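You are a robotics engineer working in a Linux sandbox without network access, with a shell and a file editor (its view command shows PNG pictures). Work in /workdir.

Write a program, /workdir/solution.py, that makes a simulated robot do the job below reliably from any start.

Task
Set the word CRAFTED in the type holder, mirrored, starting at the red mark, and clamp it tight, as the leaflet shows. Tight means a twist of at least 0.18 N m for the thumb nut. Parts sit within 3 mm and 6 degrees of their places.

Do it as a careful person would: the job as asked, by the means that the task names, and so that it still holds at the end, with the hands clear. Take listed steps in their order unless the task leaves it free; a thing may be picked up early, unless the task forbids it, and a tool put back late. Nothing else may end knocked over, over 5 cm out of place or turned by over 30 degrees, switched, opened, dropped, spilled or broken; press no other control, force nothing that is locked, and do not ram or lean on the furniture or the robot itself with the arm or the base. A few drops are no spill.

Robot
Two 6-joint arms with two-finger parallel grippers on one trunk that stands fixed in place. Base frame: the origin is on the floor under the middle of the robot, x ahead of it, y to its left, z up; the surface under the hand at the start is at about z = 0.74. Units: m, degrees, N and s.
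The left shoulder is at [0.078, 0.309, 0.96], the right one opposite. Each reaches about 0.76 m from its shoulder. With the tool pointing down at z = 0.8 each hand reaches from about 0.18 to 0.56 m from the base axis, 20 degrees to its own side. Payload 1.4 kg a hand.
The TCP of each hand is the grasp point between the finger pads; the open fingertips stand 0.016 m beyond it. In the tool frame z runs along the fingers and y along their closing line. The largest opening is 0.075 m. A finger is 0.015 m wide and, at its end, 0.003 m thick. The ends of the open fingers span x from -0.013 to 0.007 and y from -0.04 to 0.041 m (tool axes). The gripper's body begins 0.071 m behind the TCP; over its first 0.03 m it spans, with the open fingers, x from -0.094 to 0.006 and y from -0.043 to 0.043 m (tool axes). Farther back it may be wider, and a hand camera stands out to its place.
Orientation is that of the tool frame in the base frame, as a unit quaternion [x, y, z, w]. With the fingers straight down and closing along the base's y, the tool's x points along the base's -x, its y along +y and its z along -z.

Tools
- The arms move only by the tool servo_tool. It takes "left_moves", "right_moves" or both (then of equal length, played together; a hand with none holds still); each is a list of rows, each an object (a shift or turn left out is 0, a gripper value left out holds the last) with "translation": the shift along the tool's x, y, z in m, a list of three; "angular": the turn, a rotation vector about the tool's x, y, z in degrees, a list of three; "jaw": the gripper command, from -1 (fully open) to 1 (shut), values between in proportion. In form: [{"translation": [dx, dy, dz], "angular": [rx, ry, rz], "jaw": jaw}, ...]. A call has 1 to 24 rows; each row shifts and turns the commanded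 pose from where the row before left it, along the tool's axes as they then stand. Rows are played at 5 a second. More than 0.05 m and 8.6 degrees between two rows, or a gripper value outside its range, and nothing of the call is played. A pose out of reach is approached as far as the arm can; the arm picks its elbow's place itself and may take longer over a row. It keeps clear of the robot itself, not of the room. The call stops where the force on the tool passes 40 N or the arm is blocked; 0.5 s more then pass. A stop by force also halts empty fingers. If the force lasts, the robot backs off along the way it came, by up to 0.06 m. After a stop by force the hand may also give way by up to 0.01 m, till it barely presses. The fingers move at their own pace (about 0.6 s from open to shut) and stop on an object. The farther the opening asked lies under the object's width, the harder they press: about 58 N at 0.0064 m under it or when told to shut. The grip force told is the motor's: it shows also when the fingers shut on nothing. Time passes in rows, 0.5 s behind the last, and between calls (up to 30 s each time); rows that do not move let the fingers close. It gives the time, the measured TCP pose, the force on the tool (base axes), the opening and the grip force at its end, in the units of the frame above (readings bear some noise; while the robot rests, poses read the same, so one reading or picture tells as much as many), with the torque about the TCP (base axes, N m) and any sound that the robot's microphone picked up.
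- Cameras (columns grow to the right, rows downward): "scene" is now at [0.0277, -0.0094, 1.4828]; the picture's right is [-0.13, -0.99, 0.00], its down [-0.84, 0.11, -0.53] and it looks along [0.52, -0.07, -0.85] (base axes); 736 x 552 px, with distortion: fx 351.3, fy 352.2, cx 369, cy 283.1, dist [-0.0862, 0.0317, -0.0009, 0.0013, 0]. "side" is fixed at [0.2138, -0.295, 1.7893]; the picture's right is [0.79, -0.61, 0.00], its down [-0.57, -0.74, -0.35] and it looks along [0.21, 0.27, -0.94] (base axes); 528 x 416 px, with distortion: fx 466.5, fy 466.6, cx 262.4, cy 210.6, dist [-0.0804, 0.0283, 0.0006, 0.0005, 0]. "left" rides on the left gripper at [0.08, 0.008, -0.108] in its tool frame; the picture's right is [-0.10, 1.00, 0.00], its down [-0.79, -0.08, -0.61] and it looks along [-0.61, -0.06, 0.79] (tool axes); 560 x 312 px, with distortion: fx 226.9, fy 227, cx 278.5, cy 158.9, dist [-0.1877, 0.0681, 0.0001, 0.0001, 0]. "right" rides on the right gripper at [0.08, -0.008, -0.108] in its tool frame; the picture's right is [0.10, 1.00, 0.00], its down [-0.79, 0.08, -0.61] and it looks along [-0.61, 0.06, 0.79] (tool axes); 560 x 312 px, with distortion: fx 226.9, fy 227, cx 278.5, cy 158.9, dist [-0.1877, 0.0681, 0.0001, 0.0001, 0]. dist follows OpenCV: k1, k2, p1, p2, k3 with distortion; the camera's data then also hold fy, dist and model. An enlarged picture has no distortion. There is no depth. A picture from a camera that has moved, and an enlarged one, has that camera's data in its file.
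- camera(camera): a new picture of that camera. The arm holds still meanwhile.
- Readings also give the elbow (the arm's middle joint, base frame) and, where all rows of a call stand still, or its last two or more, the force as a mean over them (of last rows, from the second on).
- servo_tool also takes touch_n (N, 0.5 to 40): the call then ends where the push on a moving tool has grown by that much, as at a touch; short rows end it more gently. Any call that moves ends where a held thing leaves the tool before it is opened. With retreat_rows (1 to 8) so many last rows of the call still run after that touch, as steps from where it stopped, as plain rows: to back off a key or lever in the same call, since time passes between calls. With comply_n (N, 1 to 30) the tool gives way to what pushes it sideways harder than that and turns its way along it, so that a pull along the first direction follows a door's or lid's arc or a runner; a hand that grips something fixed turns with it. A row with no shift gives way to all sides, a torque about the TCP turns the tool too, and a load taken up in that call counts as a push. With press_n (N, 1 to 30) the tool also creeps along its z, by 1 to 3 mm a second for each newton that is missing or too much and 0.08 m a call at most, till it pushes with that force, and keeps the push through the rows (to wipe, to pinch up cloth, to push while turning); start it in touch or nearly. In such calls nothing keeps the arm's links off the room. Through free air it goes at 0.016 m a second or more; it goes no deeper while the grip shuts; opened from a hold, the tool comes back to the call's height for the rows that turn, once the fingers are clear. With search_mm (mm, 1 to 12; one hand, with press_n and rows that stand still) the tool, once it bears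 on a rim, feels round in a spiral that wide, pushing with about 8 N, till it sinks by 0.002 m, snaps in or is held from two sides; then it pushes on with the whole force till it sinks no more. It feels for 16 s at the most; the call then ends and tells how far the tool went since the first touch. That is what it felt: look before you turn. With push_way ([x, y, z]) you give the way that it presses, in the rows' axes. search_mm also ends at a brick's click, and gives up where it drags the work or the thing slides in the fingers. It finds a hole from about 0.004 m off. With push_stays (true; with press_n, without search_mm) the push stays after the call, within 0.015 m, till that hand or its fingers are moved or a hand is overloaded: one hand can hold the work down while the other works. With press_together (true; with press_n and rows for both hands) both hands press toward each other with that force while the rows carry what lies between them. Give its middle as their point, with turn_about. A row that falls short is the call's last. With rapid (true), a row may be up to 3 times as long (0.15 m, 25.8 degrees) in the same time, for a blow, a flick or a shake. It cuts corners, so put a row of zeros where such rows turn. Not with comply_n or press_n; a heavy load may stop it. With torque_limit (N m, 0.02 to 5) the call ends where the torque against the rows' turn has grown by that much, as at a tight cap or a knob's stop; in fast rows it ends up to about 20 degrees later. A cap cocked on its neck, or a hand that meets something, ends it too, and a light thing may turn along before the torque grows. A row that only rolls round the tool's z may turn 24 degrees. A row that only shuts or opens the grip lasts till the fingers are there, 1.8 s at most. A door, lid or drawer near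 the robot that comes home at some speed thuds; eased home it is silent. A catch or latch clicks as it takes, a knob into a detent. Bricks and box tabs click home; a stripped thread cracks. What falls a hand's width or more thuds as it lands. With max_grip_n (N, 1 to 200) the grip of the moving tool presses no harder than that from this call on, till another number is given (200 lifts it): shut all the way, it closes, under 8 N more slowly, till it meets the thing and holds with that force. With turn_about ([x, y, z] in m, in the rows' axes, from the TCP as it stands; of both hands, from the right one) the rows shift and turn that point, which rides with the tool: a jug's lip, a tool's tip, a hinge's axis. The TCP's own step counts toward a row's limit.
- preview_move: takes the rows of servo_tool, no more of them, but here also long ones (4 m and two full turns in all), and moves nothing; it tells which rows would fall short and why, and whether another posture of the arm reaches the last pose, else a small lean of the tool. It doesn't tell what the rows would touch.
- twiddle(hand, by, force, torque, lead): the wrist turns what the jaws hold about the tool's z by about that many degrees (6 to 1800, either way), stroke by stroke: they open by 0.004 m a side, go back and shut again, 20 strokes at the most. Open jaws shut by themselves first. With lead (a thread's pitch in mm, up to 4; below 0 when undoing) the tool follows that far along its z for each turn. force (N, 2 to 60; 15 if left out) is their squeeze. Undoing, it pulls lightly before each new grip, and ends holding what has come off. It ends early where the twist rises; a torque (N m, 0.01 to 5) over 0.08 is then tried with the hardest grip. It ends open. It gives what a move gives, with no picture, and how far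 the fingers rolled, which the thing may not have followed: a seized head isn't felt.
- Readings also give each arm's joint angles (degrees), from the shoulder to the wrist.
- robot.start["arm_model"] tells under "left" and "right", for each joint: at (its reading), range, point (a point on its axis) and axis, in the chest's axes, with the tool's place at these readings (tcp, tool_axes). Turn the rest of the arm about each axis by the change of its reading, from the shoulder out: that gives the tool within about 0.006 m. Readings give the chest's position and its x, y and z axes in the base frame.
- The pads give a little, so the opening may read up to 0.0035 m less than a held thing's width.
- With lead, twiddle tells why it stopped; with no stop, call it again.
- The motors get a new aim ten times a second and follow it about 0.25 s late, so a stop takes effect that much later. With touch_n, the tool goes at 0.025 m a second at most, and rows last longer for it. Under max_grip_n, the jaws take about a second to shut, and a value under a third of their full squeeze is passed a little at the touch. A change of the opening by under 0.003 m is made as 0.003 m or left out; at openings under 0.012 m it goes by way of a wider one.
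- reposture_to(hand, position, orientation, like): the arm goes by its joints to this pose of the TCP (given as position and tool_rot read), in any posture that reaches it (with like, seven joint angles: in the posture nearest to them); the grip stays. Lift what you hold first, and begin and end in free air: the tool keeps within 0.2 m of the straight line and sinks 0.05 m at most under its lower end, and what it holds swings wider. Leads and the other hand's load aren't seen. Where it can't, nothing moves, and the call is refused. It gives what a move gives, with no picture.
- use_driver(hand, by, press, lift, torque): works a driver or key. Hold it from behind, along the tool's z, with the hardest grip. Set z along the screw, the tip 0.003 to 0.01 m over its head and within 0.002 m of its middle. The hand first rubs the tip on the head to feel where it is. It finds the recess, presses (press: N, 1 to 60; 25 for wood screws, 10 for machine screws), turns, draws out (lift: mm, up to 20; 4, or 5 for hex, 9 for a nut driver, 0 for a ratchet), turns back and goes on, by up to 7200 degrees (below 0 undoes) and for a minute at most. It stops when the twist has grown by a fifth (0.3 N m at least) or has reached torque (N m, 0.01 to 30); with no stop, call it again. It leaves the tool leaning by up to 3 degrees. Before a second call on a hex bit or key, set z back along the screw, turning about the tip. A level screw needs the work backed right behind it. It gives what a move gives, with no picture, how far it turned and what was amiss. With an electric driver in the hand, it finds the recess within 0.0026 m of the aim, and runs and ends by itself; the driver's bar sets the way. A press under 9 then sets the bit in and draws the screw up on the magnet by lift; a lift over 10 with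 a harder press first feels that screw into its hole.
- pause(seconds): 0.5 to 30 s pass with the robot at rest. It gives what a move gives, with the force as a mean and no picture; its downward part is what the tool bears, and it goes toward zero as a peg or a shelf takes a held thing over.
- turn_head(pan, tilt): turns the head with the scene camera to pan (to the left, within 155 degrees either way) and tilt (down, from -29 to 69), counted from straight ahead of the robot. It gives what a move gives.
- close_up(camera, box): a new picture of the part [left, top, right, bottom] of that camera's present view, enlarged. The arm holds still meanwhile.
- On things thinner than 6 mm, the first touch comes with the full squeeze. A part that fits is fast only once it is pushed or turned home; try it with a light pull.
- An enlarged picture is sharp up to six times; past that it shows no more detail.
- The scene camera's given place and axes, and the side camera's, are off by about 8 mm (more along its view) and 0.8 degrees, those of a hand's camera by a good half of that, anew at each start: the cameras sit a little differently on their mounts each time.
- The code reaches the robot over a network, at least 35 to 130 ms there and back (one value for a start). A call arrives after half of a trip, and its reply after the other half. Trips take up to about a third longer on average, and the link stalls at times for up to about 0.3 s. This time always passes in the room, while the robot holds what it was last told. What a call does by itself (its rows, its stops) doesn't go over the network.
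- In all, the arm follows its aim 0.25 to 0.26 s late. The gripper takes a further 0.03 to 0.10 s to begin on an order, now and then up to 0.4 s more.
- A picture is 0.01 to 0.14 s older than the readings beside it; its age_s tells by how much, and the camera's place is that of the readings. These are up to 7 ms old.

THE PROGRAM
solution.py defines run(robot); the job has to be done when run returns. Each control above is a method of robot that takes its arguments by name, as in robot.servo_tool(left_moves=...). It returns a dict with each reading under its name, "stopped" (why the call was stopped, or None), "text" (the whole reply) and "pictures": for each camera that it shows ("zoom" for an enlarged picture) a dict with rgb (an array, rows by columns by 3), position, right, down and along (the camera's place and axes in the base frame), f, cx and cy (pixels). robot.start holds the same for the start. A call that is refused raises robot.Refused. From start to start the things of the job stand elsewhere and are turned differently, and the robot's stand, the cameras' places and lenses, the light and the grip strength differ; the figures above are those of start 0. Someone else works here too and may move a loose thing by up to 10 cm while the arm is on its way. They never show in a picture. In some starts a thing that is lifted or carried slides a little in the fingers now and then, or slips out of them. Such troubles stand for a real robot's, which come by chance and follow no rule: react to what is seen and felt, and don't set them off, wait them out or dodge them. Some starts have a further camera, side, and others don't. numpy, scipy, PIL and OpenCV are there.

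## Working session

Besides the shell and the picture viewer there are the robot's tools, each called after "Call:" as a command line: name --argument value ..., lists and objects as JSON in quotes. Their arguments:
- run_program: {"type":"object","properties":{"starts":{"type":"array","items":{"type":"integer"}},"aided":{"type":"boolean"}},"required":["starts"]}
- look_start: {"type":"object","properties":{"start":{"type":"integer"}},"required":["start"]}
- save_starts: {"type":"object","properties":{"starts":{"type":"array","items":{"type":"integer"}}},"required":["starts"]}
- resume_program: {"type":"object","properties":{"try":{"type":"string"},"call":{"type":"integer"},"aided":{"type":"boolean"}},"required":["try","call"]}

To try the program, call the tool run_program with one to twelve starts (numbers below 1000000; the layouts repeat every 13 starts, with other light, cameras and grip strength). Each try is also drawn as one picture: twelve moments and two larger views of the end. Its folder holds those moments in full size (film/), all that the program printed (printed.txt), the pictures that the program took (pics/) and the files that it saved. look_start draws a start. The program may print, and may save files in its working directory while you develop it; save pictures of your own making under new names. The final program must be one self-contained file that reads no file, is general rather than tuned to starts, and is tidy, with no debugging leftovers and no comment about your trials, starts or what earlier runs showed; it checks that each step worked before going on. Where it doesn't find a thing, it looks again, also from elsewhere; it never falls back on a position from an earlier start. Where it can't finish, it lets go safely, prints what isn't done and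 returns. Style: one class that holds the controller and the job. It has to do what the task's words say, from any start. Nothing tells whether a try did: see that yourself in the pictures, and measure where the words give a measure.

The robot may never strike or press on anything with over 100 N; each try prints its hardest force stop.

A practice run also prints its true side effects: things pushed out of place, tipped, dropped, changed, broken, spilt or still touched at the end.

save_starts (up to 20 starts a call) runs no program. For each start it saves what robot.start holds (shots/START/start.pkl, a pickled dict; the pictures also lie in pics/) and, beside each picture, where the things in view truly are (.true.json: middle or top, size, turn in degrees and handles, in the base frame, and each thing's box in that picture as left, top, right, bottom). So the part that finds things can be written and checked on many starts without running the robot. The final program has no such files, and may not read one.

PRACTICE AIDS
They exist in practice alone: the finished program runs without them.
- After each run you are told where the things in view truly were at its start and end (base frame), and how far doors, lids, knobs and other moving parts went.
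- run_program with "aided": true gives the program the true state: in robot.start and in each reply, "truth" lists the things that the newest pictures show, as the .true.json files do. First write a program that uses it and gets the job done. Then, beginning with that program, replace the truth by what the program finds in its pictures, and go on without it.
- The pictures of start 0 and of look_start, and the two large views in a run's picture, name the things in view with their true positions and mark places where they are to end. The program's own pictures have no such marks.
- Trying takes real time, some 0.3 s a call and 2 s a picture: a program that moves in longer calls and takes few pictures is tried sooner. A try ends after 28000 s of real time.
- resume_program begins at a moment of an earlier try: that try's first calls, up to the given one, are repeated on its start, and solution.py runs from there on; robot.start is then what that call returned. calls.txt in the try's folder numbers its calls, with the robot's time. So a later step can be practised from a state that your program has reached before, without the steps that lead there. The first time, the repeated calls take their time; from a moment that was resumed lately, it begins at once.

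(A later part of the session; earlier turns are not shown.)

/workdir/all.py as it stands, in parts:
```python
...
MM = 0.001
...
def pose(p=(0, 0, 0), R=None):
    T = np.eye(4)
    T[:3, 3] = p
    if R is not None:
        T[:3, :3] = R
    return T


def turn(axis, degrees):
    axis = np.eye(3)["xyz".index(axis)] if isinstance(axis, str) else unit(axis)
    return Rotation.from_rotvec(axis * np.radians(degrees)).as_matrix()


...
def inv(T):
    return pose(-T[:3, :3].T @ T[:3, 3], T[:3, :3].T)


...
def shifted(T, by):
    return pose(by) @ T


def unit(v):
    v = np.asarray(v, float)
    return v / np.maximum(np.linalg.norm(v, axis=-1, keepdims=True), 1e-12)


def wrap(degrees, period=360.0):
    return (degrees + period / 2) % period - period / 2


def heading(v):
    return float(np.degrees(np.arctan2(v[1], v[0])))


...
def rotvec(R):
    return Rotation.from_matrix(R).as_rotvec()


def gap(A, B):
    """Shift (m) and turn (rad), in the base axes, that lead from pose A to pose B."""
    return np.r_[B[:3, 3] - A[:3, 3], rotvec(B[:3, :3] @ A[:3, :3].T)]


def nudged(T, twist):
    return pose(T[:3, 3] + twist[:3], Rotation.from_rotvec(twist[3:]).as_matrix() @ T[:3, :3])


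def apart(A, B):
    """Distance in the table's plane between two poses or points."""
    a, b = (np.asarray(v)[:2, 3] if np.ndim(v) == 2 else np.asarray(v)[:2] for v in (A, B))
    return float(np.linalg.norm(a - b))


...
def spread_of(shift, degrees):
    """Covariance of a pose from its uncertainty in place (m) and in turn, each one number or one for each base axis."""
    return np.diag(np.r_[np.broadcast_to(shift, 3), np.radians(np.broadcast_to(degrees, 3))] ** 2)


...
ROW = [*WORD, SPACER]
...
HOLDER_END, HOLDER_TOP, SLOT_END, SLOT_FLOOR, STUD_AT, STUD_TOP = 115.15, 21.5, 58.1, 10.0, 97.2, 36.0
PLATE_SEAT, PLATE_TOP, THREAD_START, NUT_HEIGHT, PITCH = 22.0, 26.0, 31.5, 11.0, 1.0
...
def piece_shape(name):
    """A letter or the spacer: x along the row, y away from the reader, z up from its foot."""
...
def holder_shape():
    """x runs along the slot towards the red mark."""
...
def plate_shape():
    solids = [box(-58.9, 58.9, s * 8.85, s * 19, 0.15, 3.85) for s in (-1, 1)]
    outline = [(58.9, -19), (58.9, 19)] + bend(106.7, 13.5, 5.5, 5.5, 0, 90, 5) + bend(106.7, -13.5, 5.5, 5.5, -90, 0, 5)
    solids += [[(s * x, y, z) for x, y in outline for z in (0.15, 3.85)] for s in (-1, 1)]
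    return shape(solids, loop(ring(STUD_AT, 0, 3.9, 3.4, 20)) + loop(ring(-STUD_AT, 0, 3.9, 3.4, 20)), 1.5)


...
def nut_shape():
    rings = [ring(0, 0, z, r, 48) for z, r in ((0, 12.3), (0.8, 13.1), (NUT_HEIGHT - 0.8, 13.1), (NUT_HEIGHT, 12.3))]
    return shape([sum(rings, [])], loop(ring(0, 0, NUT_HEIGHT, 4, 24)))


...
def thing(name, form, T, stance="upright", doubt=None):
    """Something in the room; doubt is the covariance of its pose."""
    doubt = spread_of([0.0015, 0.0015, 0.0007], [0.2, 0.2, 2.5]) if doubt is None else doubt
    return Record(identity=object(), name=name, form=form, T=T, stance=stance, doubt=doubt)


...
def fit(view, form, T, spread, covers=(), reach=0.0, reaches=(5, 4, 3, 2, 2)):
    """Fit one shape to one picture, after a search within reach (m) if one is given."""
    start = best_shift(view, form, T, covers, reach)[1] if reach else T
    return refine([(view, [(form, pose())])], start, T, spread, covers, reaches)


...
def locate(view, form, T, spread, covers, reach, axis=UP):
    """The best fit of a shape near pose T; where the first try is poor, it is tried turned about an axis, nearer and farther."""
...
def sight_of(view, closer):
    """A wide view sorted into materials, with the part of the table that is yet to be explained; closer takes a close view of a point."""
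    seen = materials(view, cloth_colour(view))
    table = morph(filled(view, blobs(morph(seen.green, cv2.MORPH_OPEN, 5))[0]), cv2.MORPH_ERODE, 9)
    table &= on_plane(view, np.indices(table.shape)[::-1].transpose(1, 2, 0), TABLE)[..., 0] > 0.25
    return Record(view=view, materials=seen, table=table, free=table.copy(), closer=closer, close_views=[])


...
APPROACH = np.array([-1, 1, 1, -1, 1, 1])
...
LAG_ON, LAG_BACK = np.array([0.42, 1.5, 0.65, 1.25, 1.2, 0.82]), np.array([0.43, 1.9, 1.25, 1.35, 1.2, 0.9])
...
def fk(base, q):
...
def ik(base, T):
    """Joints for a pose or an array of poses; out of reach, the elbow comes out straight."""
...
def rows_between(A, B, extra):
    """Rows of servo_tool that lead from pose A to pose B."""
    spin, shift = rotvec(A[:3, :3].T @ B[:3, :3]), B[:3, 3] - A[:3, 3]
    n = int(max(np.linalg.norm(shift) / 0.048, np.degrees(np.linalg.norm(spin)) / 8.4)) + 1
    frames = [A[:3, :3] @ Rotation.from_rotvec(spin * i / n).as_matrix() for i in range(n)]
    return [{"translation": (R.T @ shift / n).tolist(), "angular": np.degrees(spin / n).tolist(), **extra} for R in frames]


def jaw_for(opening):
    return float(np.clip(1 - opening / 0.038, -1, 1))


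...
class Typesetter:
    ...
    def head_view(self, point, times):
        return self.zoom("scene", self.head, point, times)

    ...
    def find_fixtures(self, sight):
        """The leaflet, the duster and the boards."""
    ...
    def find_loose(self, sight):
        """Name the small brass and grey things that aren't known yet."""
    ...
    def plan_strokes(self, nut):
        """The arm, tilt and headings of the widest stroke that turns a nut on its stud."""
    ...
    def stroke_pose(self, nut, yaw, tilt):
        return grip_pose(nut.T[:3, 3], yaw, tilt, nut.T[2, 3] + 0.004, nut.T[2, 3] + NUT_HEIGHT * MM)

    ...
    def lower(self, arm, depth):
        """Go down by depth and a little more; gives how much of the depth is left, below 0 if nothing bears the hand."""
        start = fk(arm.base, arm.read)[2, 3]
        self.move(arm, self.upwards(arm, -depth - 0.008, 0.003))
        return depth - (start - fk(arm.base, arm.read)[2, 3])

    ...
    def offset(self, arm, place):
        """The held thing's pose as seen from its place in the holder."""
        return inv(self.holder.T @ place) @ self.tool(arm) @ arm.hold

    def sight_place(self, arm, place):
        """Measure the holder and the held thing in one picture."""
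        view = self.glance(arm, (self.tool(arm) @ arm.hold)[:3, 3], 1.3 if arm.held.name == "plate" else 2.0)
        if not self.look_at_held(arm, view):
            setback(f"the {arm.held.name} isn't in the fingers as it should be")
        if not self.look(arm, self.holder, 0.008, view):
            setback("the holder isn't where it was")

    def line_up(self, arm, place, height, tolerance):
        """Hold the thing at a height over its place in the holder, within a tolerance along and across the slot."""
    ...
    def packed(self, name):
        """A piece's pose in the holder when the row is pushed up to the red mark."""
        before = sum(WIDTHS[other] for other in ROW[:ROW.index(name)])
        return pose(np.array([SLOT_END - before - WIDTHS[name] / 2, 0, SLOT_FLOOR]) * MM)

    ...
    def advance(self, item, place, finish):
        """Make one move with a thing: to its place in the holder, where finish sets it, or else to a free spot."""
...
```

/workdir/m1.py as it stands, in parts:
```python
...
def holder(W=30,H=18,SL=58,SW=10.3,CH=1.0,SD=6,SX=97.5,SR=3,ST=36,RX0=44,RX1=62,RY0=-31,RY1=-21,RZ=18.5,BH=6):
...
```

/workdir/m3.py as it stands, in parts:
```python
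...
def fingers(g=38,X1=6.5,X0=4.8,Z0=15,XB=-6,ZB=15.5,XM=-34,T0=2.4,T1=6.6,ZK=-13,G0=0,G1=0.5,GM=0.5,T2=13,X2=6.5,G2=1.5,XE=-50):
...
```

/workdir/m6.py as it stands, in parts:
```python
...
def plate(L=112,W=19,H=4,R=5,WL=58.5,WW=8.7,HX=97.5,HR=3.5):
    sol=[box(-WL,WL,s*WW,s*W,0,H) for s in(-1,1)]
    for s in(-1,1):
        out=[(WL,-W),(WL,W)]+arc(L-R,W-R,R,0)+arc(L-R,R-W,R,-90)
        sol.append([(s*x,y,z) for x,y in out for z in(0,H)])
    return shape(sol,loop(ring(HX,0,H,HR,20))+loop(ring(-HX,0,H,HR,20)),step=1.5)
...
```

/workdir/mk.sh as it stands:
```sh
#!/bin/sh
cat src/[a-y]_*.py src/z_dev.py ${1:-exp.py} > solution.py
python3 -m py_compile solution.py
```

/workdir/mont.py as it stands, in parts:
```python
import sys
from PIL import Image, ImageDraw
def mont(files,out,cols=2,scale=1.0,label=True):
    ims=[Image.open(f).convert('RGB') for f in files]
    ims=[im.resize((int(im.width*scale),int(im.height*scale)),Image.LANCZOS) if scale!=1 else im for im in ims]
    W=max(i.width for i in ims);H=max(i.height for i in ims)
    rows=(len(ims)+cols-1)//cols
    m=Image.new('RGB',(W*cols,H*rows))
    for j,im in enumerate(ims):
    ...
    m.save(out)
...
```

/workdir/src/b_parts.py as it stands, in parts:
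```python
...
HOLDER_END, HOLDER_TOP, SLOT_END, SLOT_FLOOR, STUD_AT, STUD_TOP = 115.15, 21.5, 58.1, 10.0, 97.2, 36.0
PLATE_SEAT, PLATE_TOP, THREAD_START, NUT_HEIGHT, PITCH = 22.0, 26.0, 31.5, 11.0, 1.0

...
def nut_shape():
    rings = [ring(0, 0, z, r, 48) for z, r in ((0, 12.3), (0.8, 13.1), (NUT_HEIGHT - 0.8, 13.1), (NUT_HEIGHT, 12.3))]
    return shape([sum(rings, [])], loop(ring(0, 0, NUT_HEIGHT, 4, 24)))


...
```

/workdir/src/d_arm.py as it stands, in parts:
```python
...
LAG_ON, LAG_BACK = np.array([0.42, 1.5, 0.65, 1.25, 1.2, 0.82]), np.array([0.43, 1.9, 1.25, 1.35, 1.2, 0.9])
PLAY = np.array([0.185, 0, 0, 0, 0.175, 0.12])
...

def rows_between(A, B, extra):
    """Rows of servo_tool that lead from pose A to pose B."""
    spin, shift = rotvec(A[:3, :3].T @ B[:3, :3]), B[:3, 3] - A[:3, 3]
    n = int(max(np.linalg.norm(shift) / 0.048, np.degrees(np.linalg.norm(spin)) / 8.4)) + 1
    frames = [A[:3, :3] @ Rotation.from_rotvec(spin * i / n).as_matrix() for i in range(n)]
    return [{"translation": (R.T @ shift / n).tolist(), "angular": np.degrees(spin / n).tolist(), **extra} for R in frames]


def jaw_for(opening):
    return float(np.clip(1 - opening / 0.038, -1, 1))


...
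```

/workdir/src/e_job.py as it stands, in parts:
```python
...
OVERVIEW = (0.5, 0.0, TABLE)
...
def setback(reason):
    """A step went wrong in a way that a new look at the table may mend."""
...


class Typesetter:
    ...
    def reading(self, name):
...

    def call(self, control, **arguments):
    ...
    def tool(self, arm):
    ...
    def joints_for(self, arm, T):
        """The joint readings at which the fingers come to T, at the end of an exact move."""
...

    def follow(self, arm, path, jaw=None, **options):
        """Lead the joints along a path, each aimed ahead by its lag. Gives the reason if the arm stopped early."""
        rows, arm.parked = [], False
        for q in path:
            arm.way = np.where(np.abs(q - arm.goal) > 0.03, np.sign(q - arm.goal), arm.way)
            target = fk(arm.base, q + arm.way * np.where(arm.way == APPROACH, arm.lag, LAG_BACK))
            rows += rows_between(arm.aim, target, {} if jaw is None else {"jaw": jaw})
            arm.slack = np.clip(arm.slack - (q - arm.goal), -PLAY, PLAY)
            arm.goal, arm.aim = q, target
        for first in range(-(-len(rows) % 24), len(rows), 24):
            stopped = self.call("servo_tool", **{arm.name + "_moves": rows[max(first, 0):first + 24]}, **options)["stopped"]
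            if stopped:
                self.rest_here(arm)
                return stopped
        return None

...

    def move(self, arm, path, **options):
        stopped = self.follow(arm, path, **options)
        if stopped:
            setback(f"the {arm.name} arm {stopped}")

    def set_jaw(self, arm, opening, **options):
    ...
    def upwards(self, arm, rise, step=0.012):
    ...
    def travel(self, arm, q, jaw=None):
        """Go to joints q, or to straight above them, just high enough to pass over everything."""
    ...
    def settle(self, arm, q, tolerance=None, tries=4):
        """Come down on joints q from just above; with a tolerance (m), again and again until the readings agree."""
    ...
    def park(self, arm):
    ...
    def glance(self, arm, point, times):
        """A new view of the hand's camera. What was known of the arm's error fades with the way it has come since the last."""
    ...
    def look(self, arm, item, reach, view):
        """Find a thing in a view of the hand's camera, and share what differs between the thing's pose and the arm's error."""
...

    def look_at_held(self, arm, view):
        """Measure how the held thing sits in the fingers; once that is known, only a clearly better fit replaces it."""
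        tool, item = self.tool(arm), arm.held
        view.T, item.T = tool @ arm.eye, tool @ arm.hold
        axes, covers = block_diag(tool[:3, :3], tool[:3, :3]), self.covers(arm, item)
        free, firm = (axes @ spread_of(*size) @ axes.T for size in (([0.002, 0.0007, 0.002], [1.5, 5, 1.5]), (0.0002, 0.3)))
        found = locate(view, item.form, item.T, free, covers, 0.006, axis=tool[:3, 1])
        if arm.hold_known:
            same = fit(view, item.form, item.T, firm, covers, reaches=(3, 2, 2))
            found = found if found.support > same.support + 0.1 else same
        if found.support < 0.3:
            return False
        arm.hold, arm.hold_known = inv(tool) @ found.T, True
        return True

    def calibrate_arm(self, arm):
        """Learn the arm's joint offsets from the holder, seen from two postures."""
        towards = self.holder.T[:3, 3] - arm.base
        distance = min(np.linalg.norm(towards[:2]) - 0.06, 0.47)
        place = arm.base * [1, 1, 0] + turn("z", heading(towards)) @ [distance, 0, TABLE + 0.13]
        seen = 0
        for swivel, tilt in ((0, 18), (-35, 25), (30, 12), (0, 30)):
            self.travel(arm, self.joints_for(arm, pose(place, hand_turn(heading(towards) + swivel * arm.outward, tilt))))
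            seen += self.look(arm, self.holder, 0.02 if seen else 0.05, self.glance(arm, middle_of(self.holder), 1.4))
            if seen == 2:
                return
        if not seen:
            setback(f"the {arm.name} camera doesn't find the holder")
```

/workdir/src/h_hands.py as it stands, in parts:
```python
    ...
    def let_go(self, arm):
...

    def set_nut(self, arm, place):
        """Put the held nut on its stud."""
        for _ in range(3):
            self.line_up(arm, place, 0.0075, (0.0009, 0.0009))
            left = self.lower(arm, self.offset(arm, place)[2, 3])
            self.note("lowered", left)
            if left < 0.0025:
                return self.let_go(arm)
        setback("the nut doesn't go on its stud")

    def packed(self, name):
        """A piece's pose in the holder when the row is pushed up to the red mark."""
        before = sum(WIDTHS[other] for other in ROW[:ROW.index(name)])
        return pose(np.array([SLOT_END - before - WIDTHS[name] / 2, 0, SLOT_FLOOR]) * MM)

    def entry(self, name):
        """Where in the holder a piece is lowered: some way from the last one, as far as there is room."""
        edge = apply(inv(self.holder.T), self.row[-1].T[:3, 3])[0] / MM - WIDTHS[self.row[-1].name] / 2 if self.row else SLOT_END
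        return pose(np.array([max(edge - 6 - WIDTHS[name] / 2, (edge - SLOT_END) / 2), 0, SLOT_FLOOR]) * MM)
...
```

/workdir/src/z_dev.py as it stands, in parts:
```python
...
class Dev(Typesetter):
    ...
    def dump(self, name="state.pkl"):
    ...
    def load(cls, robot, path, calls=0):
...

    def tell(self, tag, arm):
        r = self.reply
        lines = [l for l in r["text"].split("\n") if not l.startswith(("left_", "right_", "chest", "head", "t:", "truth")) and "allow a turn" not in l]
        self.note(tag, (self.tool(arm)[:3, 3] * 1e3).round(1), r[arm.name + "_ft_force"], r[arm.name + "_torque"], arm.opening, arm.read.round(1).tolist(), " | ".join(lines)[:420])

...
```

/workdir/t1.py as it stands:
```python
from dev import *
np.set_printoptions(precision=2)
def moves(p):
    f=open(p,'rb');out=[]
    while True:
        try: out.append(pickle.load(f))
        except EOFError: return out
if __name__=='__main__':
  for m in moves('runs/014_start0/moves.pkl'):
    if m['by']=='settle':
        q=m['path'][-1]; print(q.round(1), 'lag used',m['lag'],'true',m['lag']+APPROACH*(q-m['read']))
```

```bash
cd /workdir && tail -3 runs/017_start0/calls.txt | cut -c1-600; cat > t2.py <<'E'
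from t1 import *
M=moves('runs/017_start0/moves.pkl')[13:]
base=np.array([0.06,-0.3,0.96])
goal=M[0]['path'][-1];way=M[0]['way']
aim=fk(base,goal+way*np.where(way==APPROACH,M[0]['lag'],LAG_BACK))
sem={k:aim.copy() for k in ('first','mid','euler','EULER','r4','r3','a1','a2')}
big=[]
for m in M[1:]:
    for q in m['path']:
        way=np.where(np.abs(q-goal)>0.03,np.sign(q-goal),way)
        t=fk(base,q+way*np.where(way==APPROACH,m['lag'],LAG_BACK))
        for r in rows_between(aim,t,{}):
            tr,an=np.array(r['translation']),np.array(r['angular']);R=Rotation.from_rotvec(an,degrees=True).as_matrix();H=Rotation.from_rotvec(an/2,degrees=True).as_matrix()
            big.append(np.r_[tr*1e3,an])
            sem['first']=sem['first']@pose(R@tr,R);sem['mid']=sem['mid']@pose(H@tr,R)
            sem['euler']=sem['euler']@pose(tr,Rotation.from_euler('xyz',an,degrees=True).as_matrix())
            sem['EULER']=sem['EULER']@pose(tr,Rotation.from_euler('XYZ',an,degrees=True).as_matrix())
            sem['r4']=sem['r4']@pose(tr.round(4),R);sem['r3']=sem['r3']@pose(tr.round(3),R)
            sem['a1']=sem['a1']@pose(tr,Rotation.from_rotvec(an.round(1),degrees=True).as_matrix())
        goal,aim=q,t
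for k,T in sem.items(): print(k,ik(base,T)-ik(base,aim),gap(aim,T)[:3]*1e3)
print(np.array(big[-18:]))
d=-np.array([0.88,-0.5,2.2,-2.8,-0.2,0.27]);print('seen',d,gap(aim,fk(base,ik(base,aim)+d))*[1e3,1e3,1e3,57,57,57])
E
python3 t2.py
```

```text
573 1125.3 s servo_tool
574 1128.9 s servo_tool
575 1129.0 s close_up
first [ 54.44 -41.75  30.28  -0.52  -8.04  55.11] [-327.57  165.59  136.27]
mid [ 21.9  -29.24  30.49  -7.05  -1.82  22.57] [-161.86   83.4    69.72]
euler [ -3.2   -4.87  11.69 -15.67  13.47  -8.14] [ 9.63 17.51 -0.71]
EULER [  2.71   9.15 -17.02  19.15 -11.1    9.37] [-11.39 -15.19   6.88]
r4 [-0.92 -0.16 -0.81  1.23  0.03 -0.95] [ 3.01 -6.57  4.42]
r3 [  9.78  40.12 -67.58  24.78  -0.54  10.12] [ 95.27 132.99 -50.03]
a1 [ -3.97  -6.08  13.25 -19.1   11.12  14.13] [4.26 5.95 0.47]
a2 [-0.97  2.09 -0.74 -0.96 -0.35 -0.09] [  4.42  -7.66 -12.59]
[[  1.15   0.16   4.01  -0.2    0.03   0.06]
 [  1.16   0.19   4.02  -0.2    0.03   0.06]
 [  1.16   0.22   4.02  -0.2    0.03   0.06]
 [ -8.32   7.74 -33.13  -0.19  -0.02   0.09]
 [ -3.15   0.32 -11.33   0.62  -0.09  -0.17]
 [ -3.17   0.18 -11.31   0.69  -0.1   -0.2 ]
 [ -9.09 -28.21 -21.58   4.75   2.74  -5.23]
 [  3.16  13.65  37.44  -2.63  -1.35   1.78]
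 [  2.2    2.16   3.82  -0.44  -0.29   0.69]
 [  2.22   2.15   3.8   -0.44  -0.29   0.69]
 [  2.24   2.14   3.77  -0.44  -0.29   0.69]
 [  2.26   2.13   3.75  -0.44  -0.29   0.7 ]
 [  2.28   2.12   3.72  -0.44  -0.29   0.7 ]
 [  1.15   0.11   4.01  -0.2    0.03   0.06]
 [  1.15   0.14   4.01  -0.2    0.03   0.06]
 [  1.16   0.16   4.01  -0.2    0.03   0.06]
 [  1.16   0.19   4.02  -0.2    0.03   0.06]
 [  1.17   0.21   4.02  -0.2    0.03   0.06]]
seen [-0.88  0.5  -2.2   2.8   0.2  -0.27] [ 2.01 -5.95  5.08 -0.11  1.03 -0.61]
```

```bash
cd /workdir && cat > t2.py <<'E'
from t1 import *
M=moves('runs/017_start0/moves.pkl')[13:]
base=np.array([0.06,-0.3,0.96])
goal=M[0]['path'][-1];way=M[0]['way']
aim=fk(base,goal+way*np.where(way==APPROACH,M[0]['lag'],LAG_BACK))
kinds={'none':lambda a:a,'d1':lambda a:a.round(1),'d2':lambda a:a.round(2),'d3':lambda a:a.round(3),'r3':lambda a:np.degrees(np.radians(a).round(3)),'r4':lambda a:np.degrees(np.radians(a).round(4))}
sem={k:aim.copy() for k in kinds};res={k:[] for k in kinds}
for m in M[1:]:
    for q in m['path']:
        way=np.where(np.abs(q-goal)>0.03,np.sign(q-goal),way)
        t=fk(base,q+way*np.where(way==APPROACH,m['lag'],LAG_BACK))
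        for r in rows_between(aim,t,{}):
            tr,an=np.array(r['translation']),np.array(r['angular'])
            for k,f in kinds.items(): sem[k]=sem[k]@pose(tr.round(4),Rotation.from_rotvec(f(an),degrees=True).as_matrix())
        goal,aim=q,t
    if m['by']=='settle':
        for k in kinds: res[k].append(APPROACH*(ik(base,sem[k])-m['read']))
for k,T in sem.items(): 
    r=np.array(res[k]);print(k,gap(aim,T)*[1e3,1e3,1e3,57,57,57],'lag first',r[:10].mean(0),'last',r[-10:].mean(0),'sd',r.std(0))
E
python3 t2.py
```

```text
none [ 3.01 -6.57  4.42  0.   -0.    0.  ] lag first [ 0.13  1.71  0.38  1.22  0.45 -0.12] last [ 0.04  0.89  1.7   2.54  0.22 -0.62] sd [0.06 0.29 0.49 0.48 0.13 0.2 ]
d1 [  6.24  -1.34   4.03  14.01  -3.18 -15.46] lag first [0.59 1.28 1.27 2.48 1.78 1.15] last [ 3.85 -4.77 14.02 19.83 11.   12.04] sd [1.15 2.1  4.49 6.12 3.27 3.87]
d2 [ 2.73 -6.49  4.48 -0.07  0.97 -0.78] lag first [ 0.12  1.81  0.19  1.04  0.4  -0.01] last [0.08 1.63 0.32 1.16 0.35 0.05] sd [0.05 0.15 0.15 0.17 0.08 0.11]
d3 [ 3.02 -6.56  4.41  0.02 -0.01  0.01] lag first [ 0.13  1.71  0.39  1.23  0.45 -0.12] last [ 0.04  0.88  1.71  2.56  0.24 -0.64] sd [0.06 0.29 0.49 0.48 0.13 0.2 ]
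r3 [ 1.59 -6.78  4.75 -4.29 -2.85 -0.06] lag first [-0.02  1.61  0.56  1.36  0.03 -0.16] last [-1.7  -0.71  4.71  5.7  -4.31  0.95] sd [0.64 0.78 1.43 1.48 1.67 0.47]
r4 [ 2.95 -6.62  4.43 -0.01  0.51 -0.12] lag first [ 0.14  1.77  0.26  1.1   0.49 -0.11] last [ 0.08  1.28  0.97  1.78  0.33 -0.56] sd [0.05 0.21 0.32 0.32 0.11 0.19]
```

```bash
cd /workdir && python3 - <<'E'
s=open('src/d_arm.py').read()
a=s.index("def rows_between");b=s.index("def jaw_for")
s=s[:a]+'''def rows_to(arm, T):
    """Rows of servo_tool that lead the arm's commanded pose on to T, rounded as finely as the robot takes them."""
    way, rows = gap(arm.aim, T), []
    for left in range(int(max(np.linalg.norm(way[:3]) / 0.048, np.degrees(np.linalg.norm(way[3:])) / 8.4)) + 1, 0, -1):
        step = inv(arm.aim) @ nudged(arm.aim, gap(arm.aim, T) / left)
        shift, spin = step[:3, 3].round(4), np.degrees(rotvec(step[:3, :3])).round(2)
        arm.aim = arm.aim @ pose(shift, Rotation.from_rotvec(np.radians(spin)).as_matrix())
        rows.append({"translation": shift.tolist(), "angular": spin.tolist()})
    return rows


'''+s[b:]
open('src/d_arm.py','w').write(s)
s=open('src/e_job.py').read()
a=s.index("    def follow(");b=s.index("    def move(")
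s=s[:a]+'''    def play(self, arm, rows, **options):
        """Send rows to the robot. Gives the reason if the arm stopped early; the command then rests at the measured pose."""
        arm.parked = False
        for first in range(-(-len(rows) % 24), len(rows), 24):
            stopped = self.call("servo_tool", **{arm.name + "_moves": rows[max(first, 0):first + 24]}, **options)["stopped"]
            if stopped:
                arm.goal, arm.aim, arm.way = arm.read, self.reading(arm.name), np.zeros(6)
                return stopped
        return None

    def follow(self, arm, path, jaw=None, **options):
        """Lead the joints along a path, each aimed ahead by its lag."""
        rows = []
        for q in path:
            arm.way = np.where(np.abs(q - arm.goal) > 0.03, np.sign(q - arm.goal), arm.way)
            rows += rows_to(arm, fk(arm.base, q + arm.way * np.where(arm.way == APPROACH, arm.lag, LAG_BACK)))
            arm.slack, arm.goal = np.clip(arm.slack - (q - arm.goal), -PLAY, PLAY), q
        if jaw is not None:
            rows[0]["jaw"] = jaw
        return self.play(arm, rows, **options)

    def relax(self, arm):
        """Take the command back to where the hand is, so that it neither presses nor springs when the jaws open."""
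        arm.goal, arm.way = arm.read, np.zeros(6)
        self.play(arm, rows_to(arm, self.reading(arm.name)))

'''+s[b:]
open('src/e_job.py','w').write(s)
s=open('src/z_dev.py').read()
s=s.replace('''    def tell(self''','''    def resync(self):
        for arm in self.arms:
            p, r = self.reply[arm.name + "_position"], self.reply[arm.name + "_tool_rot"]
            arm.aim = self.reading(arm.name); arm.goal = ik(arm.base, arm.aim); arm.way = np.zeros(6); arm.lag = LAG_ON.copy(); arm.slack = np.zeros(6)
            self.call("reposture_to", hand=arm.name, position=p, orientation=r)

    def tell(self''')
open('src/z_dev.py','w').write(s)
E
cat > exp.py <<'E'


def run(robot):
    J = Dev.load(robot, "014_start0/placed.pkl")
    J.loud = False
    J.resync()
    J.holder.form = holder_shape()
    J.row = [thing(n, piece_shape(n), J.holder.T @ pose([-0.0005, 0, 0]) @ J.packed(n)) for n in ROW]
    J.plate.T = J.holder.T @ pose([0, 0, PLATE_SEAT * MM]); J.plate_on = True; J.plate.form = plate_shape()
    nut = min([i for i in J.loose if i.name == "nut"], key=lambda i: i.T[0, 3]); nut.form = nut_shape()
    place = pose([STUD_AT * MM, 0, THREAD_START * MM])
    J.advance(nut, place, lambda *a: None)
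    arm = [a for a in J.arms if a.held][0]
    J.dump("held.pkl"); J.note("held")
    note = J.note; 
    for dx, dy in ((0, 0), (0, 0), (0, 0), (2, 0), (-2, 0), (0, 2), (0, -2), (1.5, 1.5), (-1.5, -1.5), (0, 0), (0, 0)):
        p = place @ pose([dx * MM, dy * MM, 0])
        J.note = lambda *a: None
        J.line_up(arm, p, 0.0075, (0.0008, 0.0008))
        o = J.offset(arm, place)[:3, 3]
        left = J.lower(arm, o[2])
        J.sight_place(arm, place)
        J.note = note
        J.note((dx, dy), o * 1e3, "left", left, J.offset(arm, place)[:3, 3] * 1e3, [t["centre"][2] for t in J.truth if t["name"] == "thumb nut" and apart(t["centre"], J.tool(arm)) < 0.05])
        centre = arm.aim
        for r in (3, 5, 7):
            if J.offset(arm, place)[2, 3] < 0.003: break
            J.play(arm, [row for a in np.arange(1, 13) * 30 for row in rows_to(arm, shifted(centre, turn("z", a)[0] * r * MM))])
            J.note("  wiggle", r, J.offset(arm, place)[:3, 3] * 1e3)
        J.relax(arm)
        J.move(arm, J.upwards(arm, 0.02, 0.004))
    J.note(arm.lag)
E
./mk.sh
```

```text
(no output)
```

Call:
resume_program --try "014_start0" --call 474 --aided true

```text
start 0: the program ran to its end; ended at 1311 s after 159 calls; force stops 0; side effects: type nut1 is still touched; picture: runs/018_start0/film.png
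truly, at the start (base frame, m): type holder middle [0.501, -0.076, 0.758], turned -95.0 degrees; brass letter c middle [0.577, 0.231, 0.761], turned -21.0 degrees; brass letter r middle [0.648, 0.182, 0.755], turned -161.0 degrees; brass letter a middle [0.408, 0.007, 0.755], turned 15.0 degrees; brass letter f middle [0.655, 0.124, 0.755], turned 46.0 degrees; brass letter t middle [0.56, 0.11, 0.761], turned 84.0 degrees; brass letter e middle [0.415, 0.222, 0.755], turned -82.0 degrees; brass letter d middle [0.593, 0.165, 0.761], turned -85.0 degrees; blank spacer middle [0.657, -0.394, 0.752], turned -180.0 degrees; clamp plate middle [0.575, -0.335, 0.756], turned -90.0 degrees; thumb nut middle [0.505, -0.33, 0.751], turned 90.0 degrees; thumb nut middle [0.384, -0.284, 0.745], turned -113.0 degrees; clamp plate board middle [0.54, -0.335, 0.747], turned -90.0 degrees; yellow duster middle [0.541, 0.434, 0.75], its own corners [[0.682, 0.357, 0.741], [0.617, 0.542, 0.741], [0.438, 0.536, 0.743], [0.431, 0.359, 0.741]], 58% lying open; brass letter p middle [0.487, 0.165, 0.761], turned 88.0 degrees; brass letter g middle [0.54, 0.165, 0.761], turned -95.0 degrees
truly, at the end (base frame, m): type holder middle [0.501, -0.076, 0.758], turned -95.0 degrees; brass letter c middle [0.497, -0.127, 0.765], turned -95.0 degrees; brass letter r middle [0.498, -0.112, 0.765], turned -95.0 degrees; brass letter a middle [0.5, -0.096, 0.765], turned -95.0 degrees; brass letter f middle [0.501, -0.081, 0.765], turned -95.0 degrees; brass letter t middle [0.502, -0.068, 0.765], turned -95.0 degrees; brass letter e middle [0.504, -0.055, 0.765], turned -95.0 degrees; brass letter d middle [0.505, -0.041, 0.765], turned -95.0 degrees; blank spacer middle [0.506, -0.026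, 0.762], turned -95.0 degrees; clamp plate middle [0.502, -0.076, 0.764], turned 85.0 degrees; thumb nut middle [0.505, -0.33, 0.751], turned 90.0 degrees; thumb nut middle [0.493, -0.169, 0.793], turned -99.0 degrees; clamp plate board middle [0.54, -0.335, 0.747], turned -90.0 degrees; type holder leaflet middle [0.793, -0.041, 0.873], turned -94.0 degrees; brass letter p middle [0.487, 0.165, 0.761], turned 88.0 degrees; brass letter g middle [0.54, 0.165, 0.761], turned -95.0 degrees
[476 t850] advance nut upright right direct [2.0, 28.0, 123.0, 27.0, 14.0, -88.0]
[486 t866] held
[493 t884] (0, 0) [0.21 0.23 6.54] left 0.0018 [1.26 0.56 2.11] [0.777]
[500 t897] (0, 0) [-0.19 -0.5   6.67] left 0.0058 [-0.32 -0.37  6.51] [0.782]
[501 t901]   wiggle 3 [-0.41  0.01  6.53]
[502 t904]   wiggle 5 [-0.58  0.35  6.27]
[503 t907]   wiggle 7 [-0.68  0.61  6.2 ]
[525 t966] (0, 0) [0.42 0.06 6.8 ] left 0.0013 [1.42 0.52 2.24] [0.777]
[534 t986] (2, 0) [2.12 0.18 6.26] left 0.0022 [1.28 0.37 2.1 ] [0.777]
[540 t996] (-2, 0) [-1.86 -0.66  6.84] left 0.0059 [-1.84 -0.61  6.95] [0.782]
[541 t1000]   wiggle 3 [-1.95  0.07  6.77]
[542 t1003]   wiggle 5 [-2.18  0.44  6.7 ]
[543 t1006]   wiggle 7 [-2.13  0.83  6.52]
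[555 t1048] (0, 2) [0.24 2.4  7.61] left 0.0054 [0.45 2.59 6.29] [0.782]
[556 t1059]   wiggle 3 [-0.09  3.19  6.44]
[557 t1062]   wiggle 5 [-0.24  3.51  6.36]
[558 t1065]   wiggle 7 [-0.28  3.69  6.08]
[577 t1116] (0, -2) [-0.47 -1.11  7.61] left 0.0062 [-0.54 -0.37  7.16] [0.782]
[578 t1120]   wiggle 3 [-0.75  0.09  7.08]
[579 t1123]   wiggle 5 [-0.87  0.38  7.  ]
[580 t1126]   wiggle 7 [-0.89  0.51  7.04]
[588 t1150] (1.5, 1.5) [1.42 1.78 6.43] left 0.0013 [ 1.1  -0.03  1.68] [0.777]
[595 t1172] (-1.5, -1.5) [-0.84 -1.25  8.29] left 0.0063 [-0.94 -0.54  7.19] [0.782]
[596 t1176]   wiggle 3 [-1.38  0.02  6.71]
[597 t1179]   wiggle 5 [-1.57  0.28  6.74]
[598 t1182]   wiggle 7 [-1.76  0.54  7.06]
[609 t1222] (0, 0) [ 0.58 -0.26  7.96] left 0.0069 [ 0.31 -0.12  8.4 ] [0.782]
[610 t1226]   wiggle 3 [0.18 0.21 8.31]
[611 t1229]   wiggle 5 [-0.21  0.46  8.13]
[612 t1232]   wiggle 7 [-0.62  0.6   8.15]
[628 t1290] (0, 0) [ 0.47 -0.93  8.94] left 0.0076 [-0.19 -0.42  8.64] [0.782]
[629 t1303]   wiggle 3 [-1.5   0.69  8.58]
[630 t1306]   wiggle 5 [-2.31  1.08  8.3 ]
[631 t1308]   wiggle 7 [-3.1   1.33  8.32]
[633 t1311] [ 363.9 2363.7  104.4  102.1   49.3   38.9]
```

```bash
cd /workdir && sed -i 's/((0, 12.3), (0.8, 13.1), (NUT_HEIGHT - 0.8, 13.1), (NUT_HEIGHT, 12.3))/((0, 12.4), (0.8, 13.2), (NUT_HEIGHT - 0.8, 13.2), (NUT_HEIGHT, 12.4))/; s/22.0, 26.0, 31.5, 11.0, 1.0/22.0, 26.0, 32.0, 11.0, 1.0/; s/ring(0, 0, NUT_HEIGHT, 4, 24)/ring(0, 0, NUT_HEIGHT, 4.05, 24)/' src/b_parts.py && python3 - <<'E'
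s=open('src/e_job.py').read()
a=s.index("    def look_at_held(");b=s.index("    def calibrate_arm(")
s=s[:a]+'''    def look_at_held(self, arm, view):
        """Measure how the held thing sits in the fingers. Once that is known, its distance is kept unless it has clearly slid."""
        tool, item = self.tool(arm), arm.held
        view.T, item.T = tool @ arm.eye, tool @ arm.hold
        axes, covers = block_diag(tool[:3, :3], tool[:3, :3]), self.covers(arm, item)
        free = axes @ spread_of([0.002, 0.0007, 0.002], [1.5, 5, 1.5]) @ axes.T
        found = locate(view, item.form, item.T, free, covers, 0.006, axis=tool[:3, 1])
        if arm.hold_known:
            along = np.r_[unit(item.T[:3, 3] - view.T[:3, 3]), 0, 0, 0]
            same = fit(view, item.form, item.T, spread_of(0.0002, 0.3) - np.outer(along, along) * 0.000199 ** 2, covers, reaches=(3, 2, 2))
            found = found if found.support > same.support + 0.12 else same
        if found.support < 0.3:
            return False
        arm.hold, arm.hold_known = inv(tool) @ found.T, True
        return True

'''+s[b:]
open('src/e_job.py','w').write(s)
s=open('src/h_hands.py').read()
a=s.index("    def set_nut(");b=s.index("    def packed(")
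s=s[:a]+'''    def set_nut(self, arm, place):
        """Put the held nut on its stud. Where it lands on the stud's top, that known height corrects its seen distance."""
        for _ in range(8):
            self.line_up(arm, place, 0.0075, (0.0008, 0.0008))
            self.lower(arm, self.offset(arm, place)[2, 3] - 0.002)
            self.sight_place(arm, place)
            seen = self.offset(arm, place)[:3, 3]
            ray = self.offset(arm, place)[:3, :3] @ (inv(arm.hold) @ arm.eye)[:3, 3]
            height = seen[2] - ray[2] * (seen[:2] @ ray[:2]) / (ray[:2] @ ray[:2])
            self.note("nut lowered", (seen * 1e3).round(1), height)
            if height < 0.0016 and np.linalg.norm(seen[:2]) < 0.0025:
                return self.let_go(arm)
            step = ray / ray[2] * np.clip((STUD_TOP - THREAD_START) * MM - seen[2], -0.002, 0.002)
            arm.hold = arm.hold @ pose(step @ self.offset(arm, place)[:3, :3])
            self.relax(arm)
        setback("the nut doesn't go on its stud")

'''+s[b:]
open('src/h_hands.py','w').write(s)
E
cat > exp.py <<'E'


def run(robot):
    J = Dev.load(robot, "014_start0/placed.pkl")
    J.loud = False
    J.resync()
    J.holder.form = holder_shape()
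    J.row = [thing(n, piece_shape(n), J.holder.T @ pose([-0.0005, 0, 0]) @ J.packed(n)) for n in ROW]
    J.plate.T = J.holder.T @ pose([0, 0, PLATE_SEAT * MM]); J.plate_on = True; J.plate.form = plate_shape()
    for side, nut in zip((1, -1), sorted([i for i in J.loose if i.name == "nut"], key=lambda i: i.T[0, 3])):
        nut.form = nut_shape()
        place = pose([side * STUD_AT * MM, 0, THREAD_START * MM])
        for k in range(3):
            if any(n is nut for n in J.nuts.values()): break
            def finish(arm, place):
                J.set_nut(arm, place); nut.T = J.holder.T @ place; nut.doubt = spread_of([0.0002, 0.0002, 0.003], 0.5); J.nuts[side] = nut
            J.advance(nut, place, finish)
            if side not in J.nuts:
                for arm in J.arms: J.park(arm)
                sight = sight_of(J.head_view(OVERVIEW, 1.3), lambda p: J.head_view(p, 6)); J.find_fixtures(sight); J.loose = []; J.find_loose(sight)
                nut = [i for i in J.loose if i.name == "nut" and apart(i.T, J.holder.T) > 0.12][0]
        for arm in J.arms: J.park(arm)
    J.dump("nuts.pkl"); J.note("nuts")
    nut = J.nuts[1]
    S = J.plan_strokes(nut); arm = S.arm; J.note(S.tilt, S.first, S.last)
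    at = lambda yaw: J.joints_for(arm, J.stroke_pose(nut, yaw, S.tilt))
    J.travel(arm, at(S.first), jaw=jaw_for(0.042))
    for k in range(16):
        v = J.glance(arm, nut.T[:3, 3], 2.0)
        J.look(arm, J.holder, 0.005, v); J.look(arm, nut, 0.004, v)
        z = (inv(J.holder.T) @ nut.T)[2, 3] * 1e3
        J.note("nut z", z, [(t["centre"][2], t["yaw"]) for t in J.truth if t["name"] in ("thumb nut", "type holder") and apart(t["centre"], nut.T) < 0.11])
        if np.linalg.norm(gap(fk(arm.base, at(S.first)), fk(arm.base, arm.read))[:3]) > 0.003:
            J.settle(arm, at(S.first))
        if z < 27.2:
            break
        J.set_jaw(arm, 0, max_grip_n=25)
        J.follow(arm, [at(y) for y in np.linspace(S.first, S.last, 24)[1:]], torque_limit=0.2)
        J.set_jaw(arm, 0.042)
        J.follow(arm, [at(y) for y in np.linspace(heading(-J.tool(arm)[:3, 0]), S.first, 24)[1:]])
    J.dump("near.pkl"); J.note("near")
    for stroke in range(4):
        J.set_jaw(arm, 0, max_grip_n=25)
        out = []
        for y in np.arange(S.first, S.last + 1, -10):
            J.follow(arm, [at(y - d) for d in (2.5, 5, 7.5, 10)])
            out.append((round(float(wrap(heading(-J.reading(arm.name)[:3, 0]) - heading(-arm.aim[:3, 0]))), 1), J.reply[arm.name + "_torque"][2]))
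        J.note(out)
        J.relax(arm); J.set_jaw(arm, 0.042)
        J.follow(arm, [at(y) for y in np.linspace(heading(-J.tool(arm)[:3, 0]), S.first, 24)[1:]])
        v = J.glance(arm, nut.T[:3, 3], 2.0); J.look(arm, J.holder, 0.005, v); J.look(arm, nut, 0.004, v)
        J.note("nut z", (inv(J.holder.T) @ nut.T)[2, 3] * 1e3, [(t["centre"], t["yaw"]) for t in J.truth if t["name"] in ("thumb nut", "type holder") and apart(t["centre"], nut.T) < 0.11])
        if max(o[1] for o in out) > 0.3: break
E
./mk.sh
```

```text
(no output)
```

Call:
resume_program --try "014_start0" --call 474 --aided true

```text
start 0: the program ran to its end; ended at 1316 s after 173 calls; force stops 0; side effects: none; picture: runs/019_start0/film.png
truly, at the start (base frame, m): type holder middle [0.501, -0.076, 0.758], turned -95.0 degrees; brass letter c middle [0.577, 0.231, 0.761], turned -21.0 degrees; brass letter r middle [0.648, 0.182, 0.755], turned -161.0 degrees; brass letter a middle [0.408, 0.007, 0.755], turned 15.0 degrees; brass letter f middle [0.655, 0.124, 0.755], turned 46.0 degrees; brass letter t middle [0.56, 0.11, 0.761], turned 84.0 degrees; brass letter e middle [0.415, 0.222, 0.755], turned -82.0 degrees; brass letter d middle [0.593, 0.165, 0.761], turned -85.0 degrees; blank spacer middle [0.657, -0.394, 0.752], turned -180.0 degrees; clamp plate middle [0.575, -0.335, 0.756], turned -90.0 degrees; thumb nut middle [0.505, -0.33, 0.751], turned 90.0 degrees; thumb nut middle [0.384, -0.284, 0.745], turned -113.0 degrees; clamp plate board middle [0.54, -0.335, 0.747], turned -90.0 degrees; yellow duster middle [0.541, 0.434, 0.75], its own corners [[0.682, 0.357, 0.741], [0.617, 0.542, 0.741], [0.438, 0.536, 0.743], [0.431, 0.359, 0.741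]], 58% lying open; brass letter p middle [0.487, 0.165, 0.761], turned 88.0 degrees; brass letter g middle [0.54, 0.165, 0.761], turned -95.0 degrees
truly, at the end (base frame, m): type holder middle [0.5, -0.076, 0.758], turned -95.0 degrees; brass letter c middle [0.496, -0.127, 0.765], turned -95.0 degrees; brass letter r middle [0.498, -0.112, 0.765], turned -95.0 degrees; brass letter a middle [0.499, -0.096, 0.765], turned -95.0 degrees; brass letter f middle [0.501, -0.081, 0.765], turned -95.0 degrees; brass letter t middle [0.502, -0.068, 0.765], turned -95.0 degrees; brass letter e middle [0.504, -0.055, 0.765], turned -95.0 degrees; brass letter d middle [0.505, -0.041, 0.765], turned -95.0 degrees; blank spacer middle [0.506, -0.026, 0.762], turned -95.0 degrees; clamp plate middle [0.502, -0.076, 0.764], turned 85.0 degrees; thumb nut middle [0.511, 0.02, 0.777], turned 53.0 degrees; thumb nut middle [0.492, -0.173, 0.771], turned 143.0 degrees; clamp plate board middle [0.54, -0.335, 0.747], turned -90.0 degrees; type holder leaflet middle [0.793, -0.041, 0.873], turned -94.0 degrees; brass letter p middle [0.487, 0.165, 0.761], turned 88.0 degrees; brass letter g middle [0.54, 0.165, 0.761], turned -95.0 degrees
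[476 t850] advance nut upright right direct [3.0, 25.0, 129.0, 10.0, 2.0, -13.0]
[492 t879] line_up nut  [-1.   0.4  7.7 -0.5  0.9  1.2]
[495 t887] line_up nut  [-0.   0.1  7.7 -0.1  0.3  0.3]
[497 t889] nut lowered [ 0.   0.5 -0.6] -0.0005
[501 t896] advance nut upright right direct [-6.0, 48.0, 87.0, 41.0, 20.0, -83.0]
[516 t928] line_up nut  [2.6 1.8 7.9 0.2 0.3 0.6]
[518 t932] line_up nut  [-0.7 -0.1  7.9  0.1  0.2 -0. ]
[520 t934] nut lowered [-1.   0.7  3.8] 0.0047
[526 t950] line_up nut  [-1.   0.5  8.4  0.3  0.  -0.1]
[529 t957] line_up nut  [ 0.3 -0.6  7.5  0.1  0.1  0.2]
[531 t959] nut lowered [ 0.1  0.1 -0.1] -0.0001
[535 t968] nuts
[535 t968] 15 107.8644 -72.1356
[538 t975] nut z 33.0063 [(0.758, -95.0), (0.777, 152.0)]
[546 t1004] nut z 32.4506 [(0.758, -95.0), (0.777, -27.0)]
[553 t1022] nut z 32.5514 [(0.758, -95.0), (0.776, 154.0)]
[560 t1047] nut z 32.3273 [(0.758, -95.0), (0.776, -26.0)]
[567 t1072] nut z 31.4746 [(0.758, -95.0), (0.775, 154.0)]
[574 t1098] nut z 30.9111 [(0.758, -95.0), (0.775, -26.0)]
[581 t1123] nut z 30.3889 [(0.758, -95.0), (0.774, 154.0)]
[588 t1148] nut z 29.9173 [(0.758, -95.0), (0.774, -26.0)]
[595 t1172] nut z 29.2476 [(0.758, -95.0), (0.773, 154.0)]
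[602 t1197] nut z 28.7624 [(0.758, -95.0), (0.773, -26.0)]
[609 t1223] nut z 28.2167 [(0.758, -95.0), (0.772, 154.0)]
[616 t1247] nut z 27.6436 [(0.758, -95.0), (0.772, -26.0)]
[623 t1273] nut z 27.0392 [(0.758, -95.0), (0.771, 155.0)]
[623 t1273] near
[642 t1308] [(1.9, 0.26), (2.1, 0.3), (1.7, 0.19), (1.8, 0.22), (2.4, 0.33), (1.7, 0.21), (1.6, 0.23), (2.7, 0.33), (2.0, 0.18), (2.0, 0.21), (2.6, 0.31), (1.3, 0.17), (1.9, 0.23), (2.2, 0.29), (1.1, 0.2), (1.5, 0.22), (2.0, 0.3), (1.0, 0.12)]
[647 t1316] nut z 27.0278 [([0.5, -0.076, 0.758], -95.0), ([0.492, -0.173, 0.771], 143.0)]
```

```bash
cd /workdir; ls runs/019_start0 | grep -v '^v0' ; tail -5 runs/019_start0/calls.txt; python3 mont.py pics/m.png 2 1.2 runs/019_start0/v0520_look_holder.jpg runs/019_start0/v0531_look_holder.jpg runs/019_start0/v0623_look_nut.jpg runs/019_start0/v0647_look_nut.jpg
```

```text
calls.txt
film
film.png
moves.pkl
near.pkl
nuts.pkl
pics
printed.txt
solution.py
643 1308.7 s servo_tool
644 1310.1 s servo_tool
645 1310.9 s servo_tool
646 1316.3 s servo_tool
647 1316.4 s close_up
```

View /workdir/pics/m.png

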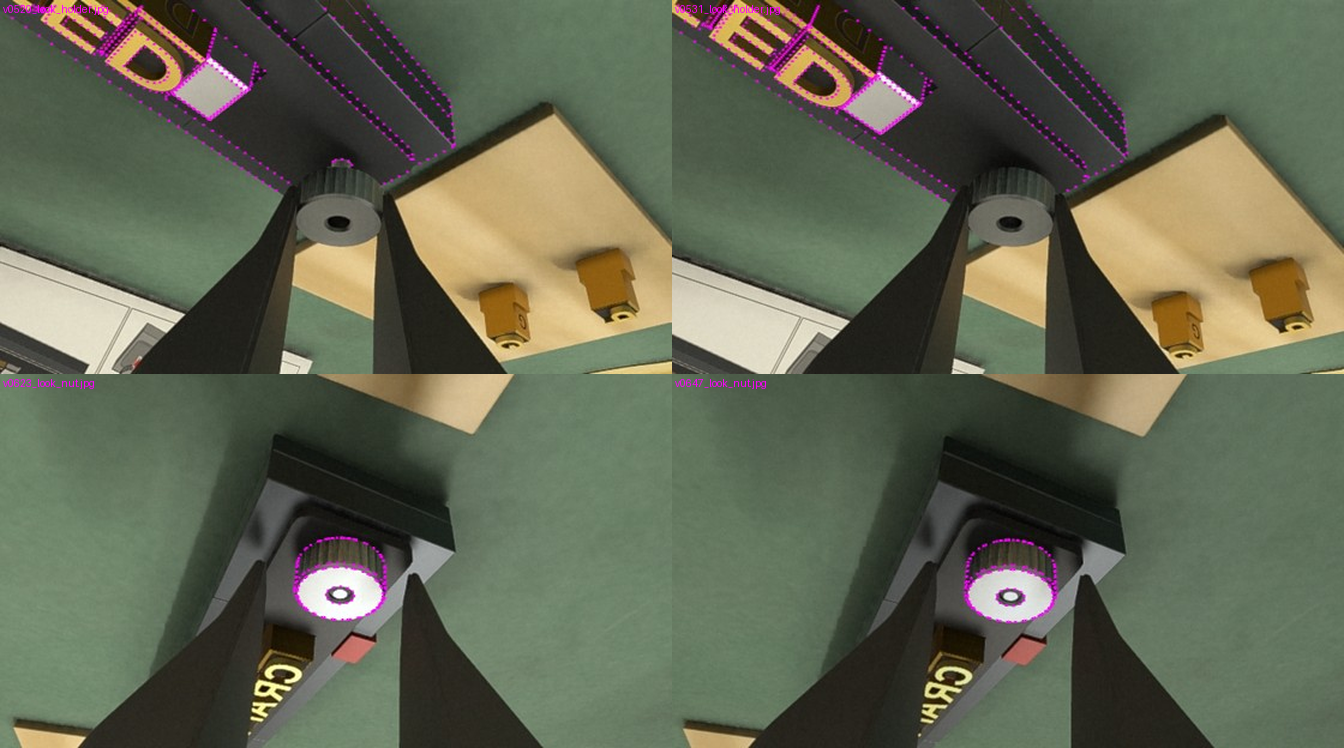

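```bash
cd /workdir && cat > exp.py <<'E'


def run(robot):
    J = Dev.load(robot, "019_start0/near.pkl")
    J.loud = False
    nut = J.nuts[1]
    S = J.plan_strokes(nut); arm = S.arm; J.note(S.tilt, S.first, S.last)
    at = lambda yaw: J.joints_for(arm, J.stroke_pose(nut, yaw, S.tilt))
    def tr():
        return [t["yaw"] for t in J.truth if t["name"] in ("thumb nut", "type holder") and apart(t["centre"], nut.T) < 0.11]
    mid = (S.first + S.last) / 2
    for grip, way in ((15, -1), (25, -1), (40, -1), (200, -1), (200, 1), (200, -1)):
        J.follow(arm, [at(y) for y in np.linspace(heading(-J.tool(arm)[:3, 0]), mid - way * 30, 24)[1:]], jaw=jaw_for(0.042))
        J.settle(arm, at(mid - way * 30))
        v = J.glance(arm, nut.T[:3, 3], 2.0); J.look(arm, J.holder, 0.005, v); J.look(arm, nut, 0.004, v)
        J.set_jaw(arm, 0, max_grip_n=grip)
        out = [J.reply[arm.name + "_gripper_force"], arm.opening]
        for y in mid - way * 30 + way * np.arange(0, 45, 3):
            J.follow(arm, [at(y + way * d) for d in (1.5, 3)])
            out.append(f"{wrap(heading(-J.reading(arm.name)[:3, 0]) - heading(-arm.aim[:3, 0])):.1f}/{J.reply[arm.name + '_torque'][2]}/{tr()[1]:.0f}")
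        J.note(grip, way, *out, tr())
        J.relax(arm); J.set_jaw(arm, 0.042)
        J.note(tr())
E
./mk.sh
```

```text
(no output)
```

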